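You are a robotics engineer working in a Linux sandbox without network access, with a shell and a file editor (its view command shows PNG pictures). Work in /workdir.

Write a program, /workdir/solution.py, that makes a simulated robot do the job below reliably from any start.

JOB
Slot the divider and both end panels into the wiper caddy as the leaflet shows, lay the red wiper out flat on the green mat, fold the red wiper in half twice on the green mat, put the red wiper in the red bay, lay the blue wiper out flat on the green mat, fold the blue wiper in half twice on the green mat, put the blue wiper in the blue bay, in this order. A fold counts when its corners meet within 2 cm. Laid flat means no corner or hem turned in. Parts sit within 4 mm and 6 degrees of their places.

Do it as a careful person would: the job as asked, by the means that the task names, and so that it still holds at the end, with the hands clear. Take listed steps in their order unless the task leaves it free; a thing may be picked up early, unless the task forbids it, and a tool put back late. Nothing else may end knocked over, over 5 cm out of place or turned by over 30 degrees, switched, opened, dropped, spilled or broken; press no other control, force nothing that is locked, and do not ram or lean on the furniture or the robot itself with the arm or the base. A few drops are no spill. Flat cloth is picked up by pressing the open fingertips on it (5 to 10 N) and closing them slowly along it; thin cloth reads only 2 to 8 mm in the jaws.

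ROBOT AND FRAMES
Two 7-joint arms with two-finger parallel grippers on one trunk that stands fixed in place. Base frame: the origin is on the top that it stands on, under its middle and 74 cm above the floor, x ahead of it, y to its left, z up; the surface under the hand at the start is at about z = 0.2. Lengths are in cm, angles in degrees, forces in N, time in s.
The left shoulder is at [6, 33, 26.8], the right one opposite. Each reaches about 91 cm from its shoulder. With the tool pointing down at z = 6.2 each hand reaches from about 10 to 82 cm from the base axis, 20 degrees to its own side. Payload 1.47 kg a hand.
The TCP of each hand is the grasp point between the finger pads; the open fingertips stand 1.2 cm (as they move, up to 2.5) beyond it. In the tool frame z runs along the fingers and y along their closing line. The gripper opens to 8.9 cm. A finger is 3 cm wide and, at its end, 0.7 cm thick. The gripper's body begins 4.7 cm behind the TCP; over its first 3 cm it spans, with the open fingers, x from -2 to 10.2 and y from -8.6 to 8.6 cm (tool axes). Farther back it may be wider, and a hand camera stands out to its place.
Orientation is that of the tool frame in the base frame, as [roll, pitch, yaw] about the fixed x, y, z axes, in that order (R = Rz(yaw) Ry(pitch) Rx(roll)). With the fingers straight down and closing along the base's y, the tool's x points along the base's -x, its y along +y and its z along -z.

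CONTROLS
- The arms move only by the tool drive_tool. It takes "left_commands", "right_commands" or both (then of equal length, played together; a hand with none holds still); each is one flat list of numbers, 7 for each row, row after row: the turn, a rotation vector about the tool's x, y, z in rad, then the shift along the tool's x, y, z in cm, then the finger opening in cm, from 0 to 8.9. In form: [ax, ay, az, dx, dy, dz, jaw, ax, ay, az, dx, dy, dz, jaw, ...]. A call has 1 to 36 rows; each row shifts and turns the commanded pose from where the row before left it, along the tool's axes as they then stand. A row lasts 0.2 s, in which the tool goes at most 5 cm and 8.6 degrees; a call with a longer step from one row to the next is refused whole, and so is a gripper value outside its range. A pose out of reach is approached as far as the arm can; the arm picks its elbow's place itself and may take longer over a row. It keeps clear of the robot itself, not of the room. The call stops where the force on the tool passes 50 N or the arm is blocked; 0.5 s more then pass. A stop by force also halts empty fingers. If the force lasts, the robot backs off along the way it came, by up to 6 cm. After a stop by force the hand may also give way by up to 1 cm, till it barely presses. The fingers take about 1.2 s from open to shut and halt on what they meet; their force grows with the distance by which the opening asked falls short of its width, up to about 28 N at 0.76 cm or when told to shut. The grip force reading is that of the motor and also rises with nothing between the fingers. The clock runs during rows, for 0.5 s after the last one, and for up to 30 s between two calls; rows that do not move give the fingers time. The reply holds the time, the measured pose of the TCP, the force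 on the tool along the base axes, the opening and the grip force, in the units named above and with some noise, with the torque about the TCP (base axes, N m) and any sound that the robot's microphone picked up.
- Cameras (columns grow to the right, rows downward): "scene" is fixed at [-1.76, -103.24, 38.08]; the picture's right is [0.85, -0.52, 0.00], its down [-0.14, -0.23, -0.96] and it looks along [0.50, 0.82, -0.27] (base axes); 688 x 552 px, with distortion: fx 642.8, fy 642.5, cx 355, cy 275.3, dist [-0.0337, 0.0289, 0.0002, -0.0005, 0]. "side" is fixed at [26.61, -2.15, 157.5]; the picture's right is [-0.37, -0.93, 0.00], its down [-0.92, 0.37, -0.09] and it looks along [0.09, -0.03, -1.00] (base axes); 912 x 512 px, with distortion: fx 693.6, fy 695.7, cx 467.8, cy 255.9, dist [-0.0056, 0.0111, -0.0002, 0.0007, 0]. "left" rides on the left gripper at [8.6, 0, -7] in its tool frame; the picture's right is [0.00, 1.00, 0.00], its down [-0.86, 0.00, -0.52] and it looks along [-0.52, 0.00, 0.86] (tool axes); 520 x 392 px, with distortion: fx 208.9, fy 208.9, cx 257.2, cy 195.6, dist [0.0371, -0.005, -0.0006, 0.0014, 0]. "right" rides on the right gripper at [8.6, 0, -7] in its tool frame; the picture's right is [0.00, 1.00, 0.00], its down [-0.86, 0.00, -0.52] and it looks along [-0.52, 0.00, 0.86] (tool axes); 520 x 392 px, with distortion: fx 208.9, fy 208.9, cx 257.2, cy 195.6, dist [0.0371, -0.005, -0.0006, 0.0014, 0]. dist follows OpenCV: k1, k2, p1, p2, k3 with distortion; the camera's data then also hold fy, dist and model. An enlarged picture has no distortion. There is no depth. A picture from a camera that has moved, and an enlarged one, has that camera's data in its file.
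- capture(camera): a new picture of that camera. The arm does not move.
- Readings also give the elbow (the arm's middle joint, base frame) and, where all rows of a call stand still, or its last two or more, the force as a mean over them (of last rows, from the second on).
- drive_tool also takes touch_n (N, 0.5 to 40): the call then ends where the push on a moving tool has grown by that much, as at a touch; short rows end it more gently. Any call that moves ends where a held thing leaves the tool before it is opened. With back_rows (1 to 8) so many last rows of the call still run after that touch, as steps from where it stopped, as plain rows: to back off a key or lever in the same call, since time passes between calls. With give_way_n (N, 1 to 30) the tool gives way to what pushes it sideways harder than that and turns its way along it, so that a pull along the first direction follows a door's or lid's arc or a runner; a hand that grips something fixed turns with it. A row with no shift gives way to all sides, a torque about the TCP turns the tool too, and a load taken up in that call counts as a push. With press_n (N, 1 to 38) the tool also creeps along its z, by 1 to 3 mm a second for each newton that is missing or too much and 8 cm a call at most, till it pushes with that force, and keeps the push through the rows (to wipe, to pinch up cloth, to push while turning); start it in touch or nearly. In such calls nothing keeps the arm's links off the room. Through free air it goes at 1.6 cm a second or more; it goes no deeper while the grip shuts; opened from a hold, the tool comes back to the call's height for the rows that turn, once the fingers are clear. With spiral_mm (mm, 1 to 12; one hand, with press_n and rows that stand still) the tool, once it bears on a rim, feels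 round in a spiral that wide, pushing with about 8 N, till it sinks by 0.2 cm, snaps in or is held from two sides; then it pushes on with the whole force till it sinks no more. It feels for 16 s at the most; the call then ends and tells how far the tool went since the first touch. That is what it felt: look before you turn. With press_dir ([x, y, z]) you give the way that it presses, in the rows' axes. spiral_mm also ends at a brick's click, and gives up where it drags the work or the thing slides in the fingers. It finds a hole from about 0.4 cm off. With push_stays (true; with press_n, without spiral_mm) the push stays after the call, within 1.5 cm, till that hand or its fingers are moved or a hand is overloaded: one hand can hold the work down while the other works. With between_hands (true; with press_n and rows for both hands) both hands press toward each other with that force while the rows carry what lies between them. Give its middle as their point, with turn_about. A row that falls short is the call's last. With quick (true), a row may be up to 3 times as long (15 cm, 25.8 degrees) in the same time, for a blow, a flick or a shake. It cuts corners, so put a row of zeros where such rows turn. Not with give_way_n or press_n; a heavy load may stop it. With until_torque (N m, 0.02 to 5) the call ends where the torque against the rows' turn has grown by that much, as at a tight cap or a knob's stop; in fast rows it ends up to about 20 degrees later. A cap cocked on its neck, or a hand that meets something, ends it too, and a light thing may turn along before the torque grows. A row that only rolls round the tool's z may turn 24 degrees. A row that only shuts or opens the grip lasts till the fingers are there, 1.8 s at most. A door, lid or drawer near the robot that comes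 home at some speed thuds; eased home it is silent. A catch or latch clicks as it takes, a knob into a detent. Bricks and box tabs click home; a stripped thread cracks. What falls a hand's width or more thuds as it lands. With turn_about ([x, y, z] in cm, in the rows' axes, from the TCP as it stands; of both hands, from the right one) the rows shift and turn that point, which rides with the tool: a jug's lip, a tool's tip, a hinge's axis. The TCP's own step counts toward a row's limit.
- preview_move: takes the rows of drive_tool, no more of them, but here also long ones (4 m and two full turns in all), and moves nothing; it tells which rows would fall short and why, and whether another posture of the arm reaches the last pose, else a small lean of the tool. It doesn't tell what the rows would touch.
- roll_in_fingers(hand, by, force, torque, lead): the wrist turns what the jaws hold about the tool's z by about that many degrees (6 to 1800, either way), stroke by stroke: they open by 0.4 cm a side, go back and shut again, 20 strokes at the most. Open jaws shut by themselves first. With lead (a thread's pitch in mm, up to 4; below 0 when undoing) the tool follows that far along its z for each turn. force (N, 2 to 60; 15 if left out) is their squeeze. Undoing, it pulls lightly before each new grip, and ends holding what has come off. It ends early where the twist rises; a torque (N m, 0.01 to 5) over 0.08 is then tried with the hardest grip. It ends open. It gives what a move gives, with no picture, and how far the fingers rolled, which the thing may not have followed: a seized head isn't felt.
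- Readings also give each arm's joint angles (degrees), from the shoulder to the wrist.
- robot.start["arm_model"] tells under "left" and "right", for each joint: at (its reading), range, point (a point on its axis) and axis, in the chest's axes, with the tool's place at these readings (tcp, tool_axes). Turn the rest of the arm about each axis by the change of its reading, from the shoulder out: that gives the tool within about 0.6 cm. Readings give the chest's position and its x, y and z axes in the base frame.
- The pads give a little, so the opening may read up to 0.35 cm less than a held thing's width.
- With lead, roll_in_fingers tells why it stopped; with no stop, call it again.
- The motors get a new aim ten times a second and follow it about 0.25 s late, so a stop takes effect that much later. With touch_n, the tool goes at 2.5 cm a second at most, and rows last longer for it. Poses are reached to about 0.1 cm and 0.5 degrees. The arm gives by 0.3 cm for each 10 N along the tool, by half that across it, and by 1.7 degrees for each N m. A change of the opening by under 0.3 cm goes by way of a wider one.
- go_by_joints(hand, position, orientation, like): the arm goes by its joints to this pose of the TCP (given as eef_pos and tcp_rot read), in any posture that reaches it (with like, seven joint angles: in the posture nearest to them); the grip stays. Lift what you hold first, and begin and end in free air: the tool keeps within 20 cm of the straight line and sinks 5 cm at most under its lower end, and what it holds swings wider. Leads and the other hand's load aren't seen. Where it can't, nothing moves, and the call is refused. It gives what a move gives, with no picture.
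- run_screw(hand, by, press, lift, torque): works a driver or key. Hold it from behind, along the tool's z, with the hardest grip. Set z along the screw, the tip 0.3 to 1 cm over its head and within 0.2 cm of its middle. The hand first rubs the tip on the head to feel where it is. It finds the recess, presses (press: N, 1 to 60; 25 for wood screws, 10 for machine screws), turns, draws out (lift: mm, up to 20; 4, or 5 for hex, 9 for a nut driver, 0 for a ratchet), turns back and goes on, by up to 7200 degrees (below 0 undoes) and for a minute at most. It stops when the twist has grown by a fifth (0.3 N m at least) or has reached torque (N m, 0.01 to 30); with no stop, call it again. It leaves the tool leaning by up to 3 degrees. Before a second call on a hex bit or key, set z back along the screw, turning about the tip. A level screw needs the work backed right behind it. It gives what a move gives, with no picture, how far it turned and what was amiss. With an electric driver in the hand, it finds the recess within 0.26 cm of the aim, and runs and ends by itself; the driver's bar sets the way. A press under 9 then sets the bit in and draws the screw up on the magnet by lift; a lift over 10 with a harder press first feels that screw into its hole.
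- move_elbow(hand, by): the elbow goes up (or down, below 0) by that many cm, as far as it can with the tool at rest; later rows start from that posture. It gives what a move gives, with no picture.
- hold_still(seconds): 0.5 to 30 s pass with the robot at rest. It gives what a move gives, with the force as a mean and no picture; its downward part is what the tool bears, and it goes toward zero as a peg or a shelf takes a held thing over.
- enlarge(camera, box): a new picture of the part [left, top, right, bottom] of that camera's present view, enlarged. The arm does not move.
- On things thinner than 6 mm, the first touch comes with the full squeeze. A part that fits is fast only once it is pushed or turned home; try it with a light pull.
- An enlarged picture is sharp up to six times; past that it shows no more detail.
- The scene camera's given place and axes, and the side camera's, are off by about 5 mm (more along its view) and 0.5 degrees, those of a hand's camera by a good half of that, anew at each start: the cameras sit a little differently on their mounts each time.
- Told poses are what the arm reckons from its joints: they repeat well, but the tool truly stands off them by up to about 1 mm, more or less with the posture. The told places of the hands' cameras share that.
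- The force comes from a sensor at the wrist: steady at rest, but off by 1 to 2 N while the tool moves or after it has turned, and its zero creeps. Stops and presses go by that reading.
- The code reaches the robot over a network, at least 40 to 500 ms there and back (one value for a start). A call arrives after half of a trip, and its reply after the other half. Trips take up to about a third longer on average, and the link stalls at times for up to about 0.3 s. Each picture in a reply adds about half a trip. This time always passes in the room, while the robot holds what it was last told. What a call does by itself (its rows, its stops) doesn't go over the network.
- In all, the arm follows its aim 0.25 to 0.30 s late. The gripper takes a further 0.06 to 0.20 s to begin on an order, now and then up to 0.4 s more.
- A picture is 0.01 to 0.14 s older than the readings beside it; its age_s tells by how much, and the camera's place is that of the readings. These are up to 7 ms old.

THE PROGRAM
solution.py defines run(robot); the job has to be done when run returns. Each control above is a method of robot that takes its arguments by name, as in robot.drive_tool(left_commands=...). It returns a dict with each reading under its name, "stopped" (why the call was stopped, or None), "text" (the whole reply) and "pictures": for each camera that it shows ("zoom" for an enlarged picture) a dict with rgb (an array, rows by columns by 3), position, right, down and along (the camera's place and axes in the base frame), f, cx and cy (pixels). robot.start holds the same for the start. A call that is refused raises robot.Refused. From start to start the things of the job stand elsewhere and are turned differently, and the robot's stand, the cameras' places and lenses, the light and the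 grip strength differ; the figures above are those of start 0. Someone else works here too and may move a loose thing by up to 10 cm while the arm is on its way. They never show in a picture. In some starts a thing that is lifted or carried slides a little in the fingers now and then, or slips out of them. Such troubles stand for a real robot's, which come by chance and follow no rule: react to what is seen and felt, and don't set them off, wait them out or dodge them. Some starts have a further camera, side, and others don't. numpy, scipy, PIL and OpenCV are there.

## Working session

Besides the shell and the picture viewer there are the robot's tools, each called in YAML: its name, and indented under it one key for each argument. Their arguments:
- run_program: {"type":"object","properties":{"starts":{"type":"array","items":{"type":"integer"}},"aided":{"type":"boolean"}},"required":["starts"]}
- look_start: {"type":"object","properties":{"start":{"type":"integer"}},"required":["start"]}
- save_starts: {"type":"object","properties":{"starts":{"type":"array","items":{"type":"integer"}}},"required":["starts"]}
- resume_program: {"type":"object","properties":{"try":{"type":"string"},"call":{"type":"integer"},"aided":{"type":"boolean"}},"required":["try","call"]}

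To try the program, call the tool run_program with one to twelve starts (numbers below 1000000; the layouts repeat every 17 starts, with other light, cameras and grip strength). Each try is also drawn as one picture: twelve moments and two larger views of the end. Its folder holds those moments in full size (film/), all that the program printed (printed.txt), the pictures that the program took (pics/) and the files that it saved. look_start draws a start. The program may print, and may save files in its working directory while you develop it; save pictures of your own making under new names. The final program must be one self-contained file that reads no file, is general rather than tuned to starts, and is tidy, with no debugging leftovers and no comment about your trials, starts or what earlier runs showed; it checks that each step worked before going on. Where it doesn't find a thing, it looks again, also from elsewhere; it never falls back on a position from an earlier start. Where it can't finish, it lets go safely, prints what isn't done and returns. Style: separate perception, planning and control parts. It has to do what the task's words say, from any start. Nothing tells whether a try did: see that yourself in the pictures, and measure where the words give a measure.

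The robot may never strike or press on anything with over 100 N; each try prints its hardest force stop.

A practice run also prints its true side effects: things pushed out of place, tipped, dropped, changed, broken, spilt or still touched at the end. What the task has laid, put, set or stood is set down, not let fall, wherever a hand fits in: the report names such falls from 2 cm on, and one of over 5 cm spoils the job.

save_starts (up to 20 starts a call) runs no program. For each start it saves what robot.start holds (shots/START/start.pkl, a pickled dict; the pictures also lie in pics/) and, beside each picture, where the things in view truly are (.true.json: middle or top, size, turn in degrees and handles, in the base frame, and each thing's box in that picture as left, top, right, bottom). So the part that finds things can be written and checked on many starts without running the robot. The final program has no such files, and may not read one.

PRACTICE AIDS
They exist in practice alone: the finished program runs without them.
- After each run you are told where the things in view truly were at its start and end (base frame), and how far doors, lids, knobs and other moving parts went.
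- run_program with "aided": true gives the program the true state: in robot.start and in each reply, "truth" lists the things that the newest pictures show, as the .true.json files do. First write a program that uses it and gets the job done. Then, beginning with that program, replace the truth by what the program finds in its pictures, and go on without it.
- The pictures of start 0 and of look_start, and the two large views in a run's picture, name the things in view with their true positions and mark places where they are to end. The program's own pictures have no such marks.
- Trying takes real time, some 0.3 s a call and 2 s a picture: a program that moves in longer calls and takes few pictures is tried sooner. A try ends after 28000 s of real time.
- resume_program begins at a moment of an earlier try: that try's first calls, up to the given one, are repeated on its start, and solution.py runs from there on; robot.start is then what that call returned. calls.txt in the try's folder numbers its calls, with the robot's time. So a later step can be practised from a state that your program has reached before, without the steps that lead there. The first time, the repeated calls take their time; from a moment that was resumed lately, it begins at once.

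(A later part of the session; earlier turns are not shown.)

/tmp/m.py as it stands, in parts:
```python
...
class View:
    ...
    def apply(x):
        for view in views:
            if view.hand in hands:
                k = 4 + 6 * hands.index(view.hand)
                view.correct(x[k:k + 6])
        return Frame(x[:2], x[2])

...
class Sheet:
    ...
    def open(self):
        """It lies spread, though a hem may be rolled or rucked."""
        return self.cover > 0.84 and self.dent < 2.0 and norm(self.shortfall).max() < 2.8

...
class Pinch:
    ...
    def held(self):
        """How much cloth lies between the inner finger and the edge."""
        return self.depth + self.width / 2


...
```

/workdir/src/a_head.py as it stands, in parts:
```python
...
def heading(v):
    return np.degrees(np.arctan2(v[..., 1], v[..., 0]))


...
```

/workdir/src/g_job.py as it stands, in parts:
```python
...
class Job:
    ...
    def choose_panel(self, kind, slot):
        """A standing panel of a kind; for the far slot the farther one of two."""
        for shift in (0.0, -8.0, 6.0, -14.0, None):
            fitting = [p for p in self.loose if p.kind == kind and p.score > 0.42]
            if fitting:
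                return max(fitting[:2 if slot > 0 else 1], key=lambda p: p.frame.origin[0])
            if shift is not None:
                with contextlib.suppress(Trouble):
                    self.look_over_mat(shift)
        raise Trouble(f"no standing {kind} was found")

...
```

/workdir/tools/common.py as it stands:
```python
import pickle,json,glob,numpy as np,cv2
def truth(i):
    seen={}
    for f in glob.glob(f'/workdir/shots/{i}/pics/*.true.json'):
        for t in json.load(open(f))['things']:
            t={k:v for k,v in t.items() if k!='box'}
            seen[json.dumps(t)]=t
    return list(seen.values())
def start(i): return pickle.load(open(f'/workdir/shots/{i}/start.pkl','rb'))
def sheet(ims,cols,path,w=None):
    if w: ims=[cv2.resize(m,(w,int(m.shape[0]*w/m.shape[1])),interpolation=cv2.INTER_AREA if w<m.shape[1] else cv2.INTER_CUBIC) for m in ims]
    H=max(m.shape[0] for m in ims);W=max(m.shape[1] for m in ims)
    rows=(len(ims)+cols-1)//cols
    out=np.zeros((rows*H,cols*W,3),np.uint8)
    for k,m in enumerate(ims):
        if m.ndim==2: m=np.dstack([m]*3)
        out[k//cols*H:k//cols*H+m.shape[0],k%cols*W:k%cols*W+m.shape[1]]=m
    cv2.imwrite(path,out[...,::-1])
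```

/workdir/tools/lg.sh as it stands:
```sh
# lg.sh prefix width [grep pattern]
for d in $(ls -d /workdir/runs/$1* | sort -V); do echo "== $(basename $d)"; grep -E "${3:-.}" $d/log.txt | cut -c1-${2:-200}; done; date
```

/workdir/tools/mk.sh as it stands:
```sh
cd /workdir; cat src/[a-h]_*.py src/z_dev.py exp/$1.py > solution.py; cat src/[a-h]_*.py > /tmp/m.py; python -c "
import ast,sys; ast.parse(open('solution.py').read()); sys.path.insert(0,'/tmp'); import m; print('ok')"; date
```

```bash
cd /workdir; cat tools/mock.py; timeout 250 python tools/mock.py 1 2>&1 | head -70 | cut -c1-200
```

```text
import sys,os,importlib.util; sys.path.insert(0,'/workdir/tools')
from common import *
from scipy.spatial.transform import Rotation as R
os.makedirs('/tmp/mock',exist_ok=True); os.chdir('/tmp/mock')
spec=importlib.util.spec_from_file_location('sol','/workdir/solution.py'); S=importlib.util.module_from_spec(spec); sys.modules['sol']=S; spec.loader.exec_module(S)
class Mock:
    class Refused(Exception): pass
    def __init__(s,i):
        s.start=start(i); s.T=truth(i); s.t=0; s.p={h:np.array(s.start[h+'_eef_pos']) for h in S.HANDS}; s.R={h:R.from_euler('xyz',s.start[h+'_tcp_rot'],degrees=True) for h in S.HANDS}
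        s.j={h:8.9 for h in S.HANDS}; s.stage={'red':0,'blue':0}; s.cad=np.array(s.get('wiper caddy')[0]['centre'][:2]); s.cloth={}; s.held=None
        for c in s.stage: m=np.array(s.get(c+' wiper')[0]['centre'][:2]); s.cloth[c]=m+np.array([[8,-9],[8,-2],[5,5],[-2,9],[-7,2],[-4,-6],[1,-9]])
    def get(s,n): return [t for t in s.T if t['name']==n]
    def reply(s,stop=None):
        r={'t':s.t,'stopped':stop,'text':'t: ','pictures':{}}
        for h in S.HANDS: r.update({h+'_eef_pos':s.p[h].tolist(),h+'_tcp_rot':s.R[h].as_euler('xyz',degrees=True).tolist(),h+'_opening':max(s.j[h],.22),h+'_force':[0,0,0],h+'_moment':[0,0,0],h+'_grip_force':1})
        return r
    def drive_tool(s,**k):
        for h in S.HANDS:
            if h+'_commands' in k:
                rows=np.reshape(k[h+'_commands'],(-1,7)); assert 1<=len(rows)<=36; q=3 if k.get('quick') else 1
                for r in rows:
                    assert np.linalg.norm(r[3:6])<=5*q and np.degrees(np.linalg.norm(r[:3]))<=8.6*q,r
                    s.p[h]=s.p[h]+s.R[h].apply(r[3:6]); s.R[h]=s.R[h]*R.from_rotvec(r[:3])
                    if s.j[h]>0 and r[6]==0 and s.p[h][2]>4: s.held=min([t for t in s.T if t['name'].startswith('caddy ')],key=lambda t:np.linalg.norm(t['centre'][:2]-s.p[h][:2]))
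                    if s.held and s.j[h]==0 and r[6]>0: s.held.update(centre=[s.p[h][0],s.cad[1],3],yaw=90,foot_top_z=[.6,0]); s.held=None
                    s.j[h]=r[6]
        s.t+=.2*len(rows)+.6; return s.reply()
    def preview_move(s,**k): return {'text':'every row is in reach'}
    def pic(s,h,f,cx,cy):
        ax=s.R[h].apply([[0,1,0],[-.857,0,-.515],[-.515,0,.857]]); o=s.p[h]+s.R[h].apply([8.6,0,-7]); im=np.full((392,520,3),110,np.uint8)
        def poly(P,z,col):
            P=np.array(P,float); P=P if P.shape[1]==3 else S.lift(P,z); P=np.concatenate([np.linspace(a,b,20) for a,b in zip(P,np.roll(P,-1,0))]); c=(P-o)@ax.T; c[:,2]=np.maximum(c[:,2],1)
            cv2.fillPoly(im,[np.int32(np.clip(c[:,:2]/c[:,2:]*f+[cx,cy],-9000,9000)*16)],col,cv2.LINE_AA,4)
        Q=np.array([[-1,-1],[1,-1],[1,1],[-1,1]]); poly(s.cad+[5.8,22]+Q*[25.8,32.5],.2,(55,90,60)); poly(s.cad+Q*[19.5,9.3],.6,(125,125,125))
        poly(s.cad+[-8.9,0]+Q*[5.5,6.5],.6,(170,60,50)); poly(s.cad+[8.9,0]+Q*[5.5,6.5],.6,(55,90,150))
        L=s.get('wiper caddy leaflet')[0]; F=S.Frame(np.array(L['centre'][:2]),L['yaw']%180-90); poly(S.lift(F.out(Q*[9.6,21]),[.2,20,20,.2]),0,(200,190,170))
        for t in s.T:
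            if t['name'].startswith('caddy '):
                F=S.Frame(np.array(t['centre'][:2]),t['yaw']); z=t['foot_top_z'][0]; H=t['size'][2]; poly(F.out(Q*[7.5,1.4]),z+.25,(190,190,190)); poly(S.lift(F.out(Q*[8.9,0]),[z,z,z+H,z+H]),0,(90,90,90)); poly(F.out(Q*[8.9,.15]),z+H,(230,230,230))
        for c,col in (('red',(170,60,55)),('blue',(55,90,150))): poly(s.cloth[c],.45,col)
        return dict(rgb=im,position=o,right=ax[0],down=ax[1],along=ax[2],f=f,cx=cx,cy=cy)
    def capture(s,camera): return {'pictures':{camera:s.pic(camera,209,257,196)}}
    def enlarge(s,camera,box):
        if camera=='scene': camera='left'
        k=520/(box[2]-box[0]); return {'pictures':{'zoom':s.pic(camera,209*k,(257-box[0])*k,(196-box[1])*k)}}
M=Mock(int(sys.argv[1])); Q=np.array([[-1,-1],[1,-1],[1,1],[-1,1.]])
def hook(name,fn,before=False):
    if not hasattr(S.Job,name): return
    f=getattr(S.Job,name)
    def g(self,*a,**k):
        if before: fn(self,a,None)
        r=f(self,*a,**k)
        if not before: fn(self,a,r)
        return r
    setattr(S.Job,name,g)
def setc(c,P): M.cloth[c]=P; M.last=c
sp=lambda j:j.table.spot()[0]
hook('draw_out',lambda j,a,r:setc(a[0],j.table.mat.frame.out([[15,0],[8.5,-25],[15,-37],[21.5,-25]])))
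def spr(j,a,r):
    n=M.stage[a[0]]; M.stage[a[0]]+=1
    setc(a[0],sp(j).out([[[-9,0],[9,-18],[9,18]],Q*[12.5,13.75]+[-4,0],Q*13.75+[-3,0],Q*13.75][min(n,3) if n!=1 else 1]))
hook('spread',spr)
hook('slide_sheet',lambda j,a,r:setc(a[0],M.cloth[a[0]]+[a[2],0]))
hook('landed_end',lambda j,a,r:setc(a[0],a[2].out((Q+[1,0])*[7,a[3]/2])),True)
hook('fold_once',lambda j,a,r:setc(a[0],r.out((Q+[1,0])*[6.9,13.75])))
hook('fold_again',lambda j,a,r:setc(a[0],r.out((Q+[1,0])*[6.9,6.9])))
S.run(M); print(open('log.txt').read())
   0.0 DESCENT {'give_way_n': 2.0}
  30.8   survey [41.5, -6.0] 0.00 {'left': [-0.01, -0.0, 0.02, -0.04, -0.01, -0.02], 'right': [-0.02, -0.04, -0.01, 0.07, -0.04, 0.0]}
  30.8 > insert divider 0.0
  38.4   look_over_mat [21.5, 48.5] 0.0 room 14.4 spot [35.9, 25.8] [('end panel', 0.71, [24.6, 17.2]), ('end panel', 0.69, [39.6, 21.9]), ('divider', 0.57, [33.7, 17.4])]
  38.4   plan_transfer None
  38.4 > clear_round
  38.4   plan_transfer left (0, 0, 0.0) pick [39.6, 21.9, 6.7, 259.1] place [38.5, 39.3, 6.7, 180.0]
  40.8   inspect 0.51
  62.6   is_seated #9 False score 0.13 off [-0.1, 1.8] 0.1 caddy [41.49, -5.97] 0.0 TRUE [] None
  62.6 > insert divider 0.0
  75.2   look_over_mat [21.5, 48.3] 0.0 room 14.4 spot [35.9, 25.8] [('end panel', 0.7, [24.6, 17.3]), ('divider', 0.58, [33.7, 17.4])]
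  77.6   plan_transfer right (180, 0, 0.0) pick [33.7, 17.4, 4.7, -90.5] place [41.5, -6.0, 4.1, -90.0]
  82.8   inspect 0.52
 102.6    descent -1.0 [[0.0, 0.0, 0.0], [0.0, 0.0, 0.0]]
 102.6   slot_panel True -1.0
 107.8   is_seated #13 True score 0.44 off [0.12, 0.05] 0.0 caddy [41.5, -6.0] 0.0 TRUE [] None
 107.8 > insert end panel 17.8
 107.8   plan_transfer right (180, 12, 0.0) pick [24.6, 17.3, 6.7, -65.5] place [59.3, -6.0, 6.1, -90.0]
 111.0   inspect 0.49
 130.0    descent -1.0 [[0.0, 0.0, 0.0], [0.0, 0.0, 0.0]]
 130.0   slot_panel True -1.0
 135.0   is_seated #15 True score 0.56 off [-0.12, 0.04] 0.0 caddy [41.5, -6.03] 0.0 TRUE [] None
 135.0 > insert end panel -17.8
 142.6   look_over_mat [21.5, 48.5] 0.0 room 14.5 spot [35.9, 25.8] []
 151.4   look_over_mat [21.5, 48.5] 0.0 room 14.5 spot [35.9, 25.8] []
 163.0   look_over_mat [21.5, 48.5] 0.0 room 14.5 spot [36.0, 25.8] []
 171.8   look_over_mat [21.5, 48.5] 0.0 room 14.4 spot [35.9, 25.8] []
 171.8   TROUBLE in insert no standing end panel was found
 171.8 > let_go
 175.4   is_seated #24 False score 0.21 off [0.85, 1.75] 1.0 caddy [41.5, -5.99] -0.1 TRUE [] None
 175.4 > insert end panel -17.8
 185.4   look_over_mat [21.6, 48.5] -0.1 room 14.4 spot [36.0, 25.8] []
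 194.2   look_over_mat [21.6, 48.5] -0.1 room 14.4 spot [36.0, 25.8] []
 205.8   look_over_mat [21.6, 48.5] -0.1 room 14.4 spot [36.0, 25.8] []
 214.6   look_over_mat [21.6, 48.5] -0.1 room 14.4 spot [35.9, 25.8] []
 214.6   TROUBLE in insert no standing end panel was found
 214.6 > let_go
 218.2   is_seated #33 False score 0.21 off [0.82, 1.82] 0.7 caddy [41.5, -6.02] -0.0 TRUE [] None
 218.2 > insert end panel -17.8
 228.2   look_over_mat [21.5, 48.5] -0.0 room 14.4 spot [36.0, 25.8] []
 237.0   look_over_mat [21.5, 48.5] -0.0 room 14.4 spot [36.0, 25.8] []
 248.6   look_over_mat [21.5, 48.5] -0.0 room 14.4 spot [36.0, 25.8] []
 257.4   look_over_mat [21.5, 48.5] -0.0 room 14.4 spot [35.9, 25.8] []
 257.4   TROUBLE in insert no standing end panel was found
 257.4 > let_go
 261.0   is_seated #42 False score 0.21 off [0.84, 1.77] 0.8 caddy [41.51, -6.01] 0.0 TRUE [] None
 261.0 > insert end panel -17.8
 271.0   look_over_mat [21.5, 48.5] 0.0 room 14.5 spot [36.0, 25.8] []
 279.8   look_over_mat [21.5, 48.5] 0.0 room 14.5 spot [35.9, 25.8] []
 291.4   look_over_mat [21.5, 48.5] 0.0 room 14.5 spot [36.0, 25.8] []
 300.2   look_over_mat [21.5, 48.5] 0.0 room 14.4 spot [35.9, 25.8] []
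 300.2   TROUBLE in insert no standing end panel was found
 300.2 > let_go
 303.8   is_seated #51 False score 0.21 off [0.85, 1.75] 1.0 caddy [41.5, -6.02] -0.1 TRUE [] None
 303.8 > insert end panel -17.8
 313.8   look_over_mat [21.6, 48.5] -0.1 room 14.4 spot [36.0, 25.8] []
 322.6   look_over_mat [21.6, 48.5] -0.1 room 14.4 spot [36.0, 25.8] []
 334.2   look_over_mat [21.6, 48.5] -0.1 room 14.4 spot [36.0, 25.8] []
 343.0   look_over_mat [21.6, 48.5] -0.1 room 14.4 spot [35.9, 25.8] []
 343.0   TROUBLE in insert no standing end panel was found
 343.0 > let_go
 346.6   is_seated #60 False score 0.19 off [0.75, -1.75] -0.7 caddy [41.51, -6.01] 0.1 TRUE [] None
 346.6 > insert end panel -17.8
 356.6   look_over_mat [21.7, 48.5] -0.3 room 14.4 spot [35.9, 26.0] []
 365.4   look_over_mat [21.4, 48.4] 0.1 room 14.5 spot [35.9, 25.8] []
 377.0   look_over_mat [21.7, 48.5] -0.3 room 14.4 spot [35.9, 26.0] []
 385.8   look_over_mat [21.7, 48.5] -0.3 room 14.4 spot [35.9, 26.0] []
 385.8   TROUBLE in insert no standing end panel was found
 385.8 > let_go
 389.4   is_seated #69 False score 0.21 off [0.84, 1.77] 1.0 caddy [41.51, -6.01] -0.0 TRUE [] None
```

```bash
cd /workdir; cat src/c_things.py
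```

```text
@dataclass
class Mat:
    """The free part of the mat, in a frame at its near left corner: x away from the robot, y to the left."""
    frame: Frame
    foot: tuple

    def depth(self, y):
        """How far the mat is free before the leaflet's foot."""
        point, direction = self.foot
        return point[0] + (y - point[1]) * direction[0] / direction[1]


def find_mat(views, caddy):
    """The mat's near and left edges and the foot of the leaflet, left of the caddy."""
    xs, ys = np.arange(-32, 26, 0.2), np.arange(CADDY_HALF[1] + 1, 70, 0.2)
    grid = caddy.out(np.stack(np.meshgrid(xs, ys, indexing="ij"), -1))
    points = lift(grid, MAT_TOP)
    green, seen = np.full(grid.shape[:2], -1.0), np.zeros(grid.shape[:2], bool)
    for view in views:
        shown = view.shows(points)
        green = np.where(shown & ~seen, view.sample(view.tint("green"), view.project(points)), green)
        seen |= shown
    level = np.percentile(green[40:190, 20:190], 70)
    if level < TINT_LEAST["green"]:
        raise Trouble("the green mat is not in sight")
    parts, count = ndimage.label(ndimage.binary_opening(green > 0.55 * level, iterations=3))
    mat = np.isin(parts, 1 + np.flatnonzero(np.bincount(parts[40:230, 20:190].ravel(), minlength=count + 1)[1:] > 400))
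    inside = ndimage.binary_erosion(seen, iterations=3)

    def border(cells):
        cells = [cell for cell in cells if mat[cell] and inside[cell]]
        if len(cells) < 25:
            raise Trouble("an edge of the green mat is not in sight")
        found = np.array([grid[cell] for cell in cells])
        lines = [(a, unit(b - a)) for a, b in itertools.combinations(found[::max(1, len(found) // 25)], 2)]
        near = max((np.abs((found - p) @ across(d)) < 0.3 for p, d in lines), key=np.sum)
        return fit_line(found[near])

    columns = np.flatnonzero(mat.sum(0) > 60)[15:-15]
    rows = np.flatnonzero(mat.sum(1) > 100)[8:-8]
    near = border([(mat[:, j].argmax(), j) for j in columns])
    far = border([(len(xs) - 1 - mat[::-1, j].argmax(), j) for j in columns])
    left = border([(i, len(ys) - 1 - mat[i, ::-1].argmax()) for i in rows])
    if abs(near[1] @ left[1]) > 0.04 or abs(near[1] @ across(far[1])) > 0.25:
        raise Trouble("the edges of the green mat do not fit together")
    frame = Frame(crossing(near, left), caddy.angle + wrap(heading(near[1]) - 90 - caddy.angle, 180))
    return Mat(frame, (frame.into(far[0]), far[1] @ frame.axes.T))


# ---------------------------------------------------------------- perception: panels

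@dataclass
class Panel:
    kind: str
    frame: Frame
    floor: float = MAT_TOP
    score: float = 0.0

    @property
    def top(self):
        return self.floor + PANEL_HEIGHT[self.kind]

    def ridge(self):
        """Points along its upper edge."""
        return lift(self.frame.out([[u, 0.0] for u in np.linspace(-PANEL_HALF, PANEL_HALF, 25)]), self.top)

    def distance(self, other):
        return norm(self.ridge()[:, None, :2] - other.ridge()[:, :2]).min()


def panel_edges(kind):
    """Points on a panel's edges, with the edges' directions and numbers, in the panel's own frame."""
    (a, b), height, sole = FOOT_HALF, PANEL_HEIGHT[kind], 0.25
    lines = [((-a, b, sole), (a, b, sole), 20), ((-a, -b, sole), (a, -b, sole), 20),
             ((-8.3, 0, height), (8.3, 0, height), 20),
             ((a, -b, sole), (a, b, sole), 6), ((-a, -b, sole), (-a, b, sole), 6),
             ((PANEL_HALF, 0, 0.8), (PANEL_HALF, 0, height - 0.6), 6),
             ((-PANEL_HALF, 0, 0.8), (-PANEL_HALF, 0, height - 0.6), 6)]
    points, directions, numbers = [], [], []
    for k, (start, end, count) in enumerate(lines):
        start, end = np.array(start, float), np.array(end, float)
        points += [start + (end - start) * (i + 0.5) / count for i in range(count)]
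        directions += [unit(end - start)] * count
        numbers += [k] * count
    return np.array(points), np.array(directions), np.array(numbers)


class EdgeMap:
    """How strongly a picture changes across each direction."""

    def __init__(self, view, blur):
        self.view = view
        image = np.log(cv2.GaussianBlur(view.rgb, (0, 0), 0.7) + 25)
        image = np.dstack([image.mean(-1), 2.0 * (image[..., 1] - (image[..., 0] + image[..., 2]) / 2)])
        gx, gy = (cv2.Sobel(image, cv2.CV_32F, *order, scale=0.125) for order in ((1, 0), (0, 1)))
        xx, xy, yy = (gx * gx).sum(-1), (gx * gy).sum(-1), (gy * gy).sum(-1)
        weight = 1 / (xx + yy + 0.04 ** 2)
        self.field = cv2.GaussianBlur(np.dstack([(yy - xx) * weight, -2 * xy * weight]), (0, 0), blur)

    def support(self, points, directions):
        """From -1 to 1: whether the picture has an edge at these points that runs in these directions."""
        pixels = self.view.project(points)
        d = unit(self.view.project(points + 0.3 * directions) - pixels)
        f = self.view.sample(self.field, pixels)
        return f[..., 0] * (d[..., 0] ** 2 - d[..., 1] ** 2) + f[..., 1] * 2 * d[..., 0] * d[..., 1]


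def panel_scores(maps, kind, places, floor):
    """How well a panel at each [x, y, angle] explains the pictures' edges."""
    local, local_directions, numbers = panel_edges(kind)
    u = along(places[:, 2])[:, None]

    def turned(v):
        return lift(v[:, :1] * u + v[:, 1:2] * across(u), v[:, 2])

    points, directions = turned(local) + lift(places[:, None, :2], floor), turned(local_directions)
    member = np.float32(numbers[:, None] == np.arange(7))
    total, count = 0.0, 0.0
    for edges in maps:
        view = edges.view
        side = ((view.eye[:2] - places[:, :2]) * across(u[:, 0])).sum(-1)[:, None]
        hidden = ((side * local[:, 1] < 0)
                  & (np.abs(side) * PANEL_HEIGHT[kind] > np.abs(local[:, 1]) * (view.eye[2] - PANEL_HEIGHT[kind])))
        weight = view.shows(points) & ~hidden
        total = total + (edges.support(points, directions) * weight) @ member
        count = count + np.float32(weight) @ member
    edge = total / (count + 0.15 * member.sum(0))
    foot = (total[:, 0] + total[:, 1]) / (count[:, 0] + count[:, 1] + 6)
    long_edges = np.minimum(foot, edge[:, 2]) + (foot + edge[:, 2]) / 2
    return (long_edges + 0.8 * edge[:, 3:5].mean(1) + 0.4 * edge[:, 5:].mean(1)) / 3.2


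def refine_panel(maps, kind, place, floor, reach):
    """The best fitting place near a guess, by a search that narrows."""
    steps = np.array(list(itertools.product((-1, -0.5, 0, 0.5, 1), repeat=3)))
    for scale in reach:
        u = along(place[2])
        shift = steps[:, :1] * 1.5 * u + steps[:, 1:2] * 0.7 * across(u)
        places = place + scale * np.concatenate([shift, steps[:, 2:] * 5], 1)
        scores = panel_scores(maps, kind, places, floor)
        place = places[scores.argmax()]
    return Panel(kind, Frame(place[:2], place[2]), floor, float(scores.max()))


def measure_panel(view, panel):
    """A panel's exact place from a close picture, given roughly where it is."""
    for blur, reach in ((2.0, (0.7,)), (0.8, (0.35, 0.15, 0.06))):
        place = np.append(panel.frame.origin, panel.frame.angle)
        panel = refine_panel([EdgeMap(view, blur)], panel.kind, place, panel.floor, reach)
    return panel


def panel_guesses(view, kind, floor):
    """Places of a panel of which a straight stretch in the picture would be the top or a foot's edge."""
    grey = np.uint8(np.clip(100 * np.log(view.rgb[..., [0, 2]].mean(-1) / 25 + 1), 0, 255))
    segments = cv2.createLineSegmentDetector().detect(grey)[0]
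    guesses = [np.zeros((0, 3))]
    if segments is not None:
        for z, offsets in ((floor + PANEL_HEIGHT[kind], (0.0,)), (floor + 0.25, (-FOOT_HALF[1], FOOT_HALF[1]))):
            for a, b in view.ground(segments.reshape(-1, 2), z).reshape(-1, 2, 2):
                length, u = norm(b - a), unit(b - a)
                if 5 < length < 20:
                    slack = max(0.5, PANEL_HALF - length / 2)
                    for shift, offset in itertools.product(np.linspace(-slack, slack, 1 + 2 * int(slack + 0.5)), offsets):
                        guesses.append([[*((a + b) / 2 + shift * u + offset * across(u)), heading(u)]])
    return np.concatenate(guesses)


def find_panels(views, allowed):
    """The standing panels in the pictures, best first; `allowed` tells where one may stand."""
    coarse, fine = [EdgeMap(view, 1.3) for view in views], [EdgeMap(view, 0.7) for view in views]
    found = []
    for kind in PANEL_HEIGHT:
        places = np.concatenate([panel_guesses(view, kind, MAT_TOP) for view in views])
        places = places[allowed(places[:, :2])]
        scores = panel_scores(coarse, kind, places, MAT_TOP) if len(places) else np.zeros(0)
        for _ in range(min(8, len(places))):
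            best = places[scores.argmax()]
            offset = Frame(best[:2], best[2]).into(places[:, :2])
            scores[(np.abs(offset) < [4, 0.7]).all(1) & (np.abs(wrap(places[:, 2] - best[2], 180)) < 8)] = -9
            panel = refine_panel(coarse, kind, best, MAT_TOP, (1.0,))
            found.append(refine_panel(fine, kind, np.append(panel.frame.origin, panel.frame.angle), MAT_TOP, (0.5, 0.2)))
    kept = []
    for panel in sorted(found, key=lambda p: -p.score):
        spine = panel.frame.out([[u, 0] for u in range(-7, 8)])
        if panel.score > 0.3 and not any((np.abs(k.frame.into(spine)) < [8.0, 2.3]).all(1).any() for k in kept):
            kept.append(panel)
    return kept
```

```bash
cd /workdir; python - <<'E'
s=open('tools/mock.py').read()
s=s.replace("s.held.update(centre=[s.p[h][0],s.cad[1],3],yaw=90,foot_top_z=[.6,0]); s.held=None","(s.held.update(centre=[s.p[h][0],s.cad[1],3],yaw=90,foot_top_z=[.6,0]) if abs(s.p[h][1]-s.cad[1])<9 else s.held.update(centre=[s.p[h][0],s.p[h][1],3],yaw=float(S.heading(s.R[h].apply([1,0,0]))))); s.held=None")
open('tools/mock.py','w').write(s)
E
for s in 1 9; do timeout 250 python tools/mock.py $s 2>&1 | grep -E "TROUBLE|Error|clear_round|plan_transfer|end;|FINAL" | head -20| cut -c1-200; echo; done; cp -r src old/src_028
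```

```text
  38.4   plan_transfer None
  38.4 > clear_round
  38.4   plan_transfer left (0, 0, 0.0) pick [39.6, 21.9, 6.7, 259.1] place [38.5, 39.3, 6.7, 180.0]
  77.6   plan_transfer right (180, 0, 0.0) pick [33.7, 17.5, 4.7, -90.2] place [41.5, -6.0, 4.1, -90.0]
 110.6   plan_transfer left (180, 0, 0.0) pick [38.5, 39.1, 6.7, 180.0] place [59.3, -6.0, 6.1, 90.0]
 141.4   plan_transfer right (180, 0, 0.0) pick [24.6, 17.3, 6.7, -65.5] place [23.7, -6.0, 6.1, -90.0]
 492.0 FINAL red unseen
 802.4 FINAL blue unseen
 802.4 end; real 7

  37.4   TROUBLE in look_over_mat the edges of the green mat do not fit together
  50.6   plan_transfer right (0, 12, 0.0) pick [17.9, -23.1, 4.7, -259.9] place [36.5, -51.0, 4.1, -270.0]
  77.6   plan_transfer right (0, 0, 0.0) pick [40.6, -19.0, 6.7, -116.9] place [54.3, -51.0, 6.1, -270.0]
 143.2   TROUBLE in insert no standing end panel was found
 181.2   TROUBLE in insert no standing end panel was found
 219.2   TROUBLE in insert no standing end panel was found
 257.2   TROUBLE in insert no standing end panel was found
 295.2   TROUBLE in insert no standing end panel was found
 333.2   TROUBLE in insert no standing end panel was found
 337.6 end; real 25
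```

```bash
cd /workdir; timeout 250 python tools/mock.py 9 2>&1 | head -24 | cut -c1-220; sh tools/lg.sh 027_start9 200 "look_over|plan_transfer|insert" | head
```

```text
   0.0 DESCENT {}
  30.2   survey [36.5, -51.0] -0.02 {'left': [-0.01, 0.05, 0.04, -0.1, -0.02, 0.01], 'right': [-0.0, -0.03, -0.01, 0.03, -0.01, -0.01]}
  30.2 > insert divider 0.0
  37.4   TROUBLE in look_over_mat the edges of the green mat do not fit together
  46.2   look_over_mat [16.5, 3.5] -0.0 room 15.9 spot [32.4, -11.8] [('end panel', 0.71, [40.6, -19.0]), ('divider', 0.65, [17.9, -23.1]), ('divider', 0.63, [26.7, -29.4])]
  50.6   plan_transfer right (0, 12, 0.0) pick [17.9, -23.1, 4.7, -259.9] place [36.5, -51.0, 4.1, -270.0]
  54.2   inspect 0.47
  72.4    descent -1.0 [[0.0, 0.0, 0.0], [0.0, 0.0, 0.0]]
  72.4   slot_panel True -1.0
  77.6   is_seated #11 True score 0.40 off [0.0, -0.07] 1.6 caddy [36.5, -50.98] -0.0 TRUE [] None
  77.6 > insert end panel 17.8
  77.6   plan_transfer right (0, 0, 0.0) pick [40.6, -19.0, 6.7, -116.9] place [54.3, -51.0, 6.1, -270.0]
  81.2   inspect 0.49
 104.6    descent -1.0 [[0.0, 0.0, 0.0], [0.0, 0.0, 0.0]]
 104.6   slot_panel True -1.0
 109.6   is_seated #13 True score 0.57 off [-0.1, 0.0] 0.0 caddy [36.48, -51.0] -0.0 TRUE [] None
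 109.6 > insert end panel -17.8
 117.2   look_over_mat [16.5, 3.7] -0.0 room 16.0 spot [32.5, -11.6] [('divider', 0.64, [27.1, -29.3])]
 126.0   look_over_mat [16.5, 3.5] -0.0 room 16.0 spot [32.5, -11.8] [('divider', 0.57, [27.0, -29.3])]
 134.8   look_over_mat [16.5, 3.5] -0.0 room 16.0 spot [32.5, -11.8] [('divider', 0.68, [27.0, -29.3])]
 143.2   look_over_mat [16.5, 3.5] -0.0 room 15.9 spot [32.4, -11.8] [('divider', 0.61, [26.7, -29.5])]
 143.2   TROUBLE in insert no standing end panel was found
 143.2 > let_go
 147.6   is_seated #22 False score 0.19 off [0.84, -1.75] -1.4 caddy [36.53, -51.02] -0.0 TRUE [] None
== 027_start9
  35.9 > insert divider 0.0
  46.9   TROUBLE in look_over_mat the edges of the green mat do not fit together
  62.9   look_over_mat [16.2, 3.7] 0.2 room 16.2 spot [32.4, -11.5] [('divider', 0.7, [26.8, -29.5]), ('end panel', 0.67, [17.8, -23.2]), ('end panel', 0.63, [40.7, -19.1])]
  62.9   plan_insertion right (0, 0, 0.0) pick [26.8, -29.5, 4.7, -250.4] place [36.5, -50.8, 4.1, -270.1]
 101.6   TROUBLE in insert the divider does not go into its slot
 106.2 > insert divider 0.0
 116.4   look_over_mat [16.3, 3.7] -0.0 room 16.2 spot [32.5, -11.5] [('end panel', 0.71, [40.7, -19.0]), ('end panel', 0.65, [18.0, -23.1]), ('divider', 0.64, [26.5, -29.3])]
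 116.4   plan_insertion right (180, 0, 0.0) pick [26.5, -29.3, 4.7, -250.1] place [36.4, -51.2, 4.1, -270.0]
 152.2 > insert end panel 17.8
```

```bash
cd /workdir; python - <<'E'
s=open('src/g_job.py').read()
old='''            fitting = [p for p in self.loose if p.kind == kind and p.score > 0.42]
            if fitting:
'''
new='''            standing = [p for p in self.loose if p.score > 0.42]
            fitting = [p for p in standing if p.kind == kind]
            if fitting and (shift is None or sum(p.kind == "divider" for p in standing) == (kind == "divider")):
'''
assert old in s
open('src/g_job.py','w').write(s.replace(old,new))
E
sh tools/mk.sh f3; timeout 250 python tools/mock.py 9 2>&1 | grep -E "TROUBLE|Error|clear_round|plan_transfer|end;|FINAL" | head -20| cut -c1-200
```

```text
ok
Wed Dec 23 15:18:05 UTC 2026
  37.4   TROUBLE in look_over_mat the edges of the green mat do not fit together
  58.6   TROUBLE in look_over_mat the edges of the green mat do not fit together
  67.0   plan_transfer right (180, 0, 0.0) pick [26.7, -29.5, 4.7, -250.1] place [36.5, -51.0, 4.1, -270.0]
  98.0   plan_transfer right (0, 0, 0.0) pick [40.6, -18.9, 6.7, -117.1] place [54.3, -51.0, 6.1, -270.0]
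 130.0   plan_transfer right (0, 12, 0.0) pick [17.8, -23.0, 6.7, -259.6] place [18.7, -51.0, 6.1, -270.0]
 476.2 FINAL red unseen
 799.2 FINAL blue unseen
 799.2 end; real 8
```

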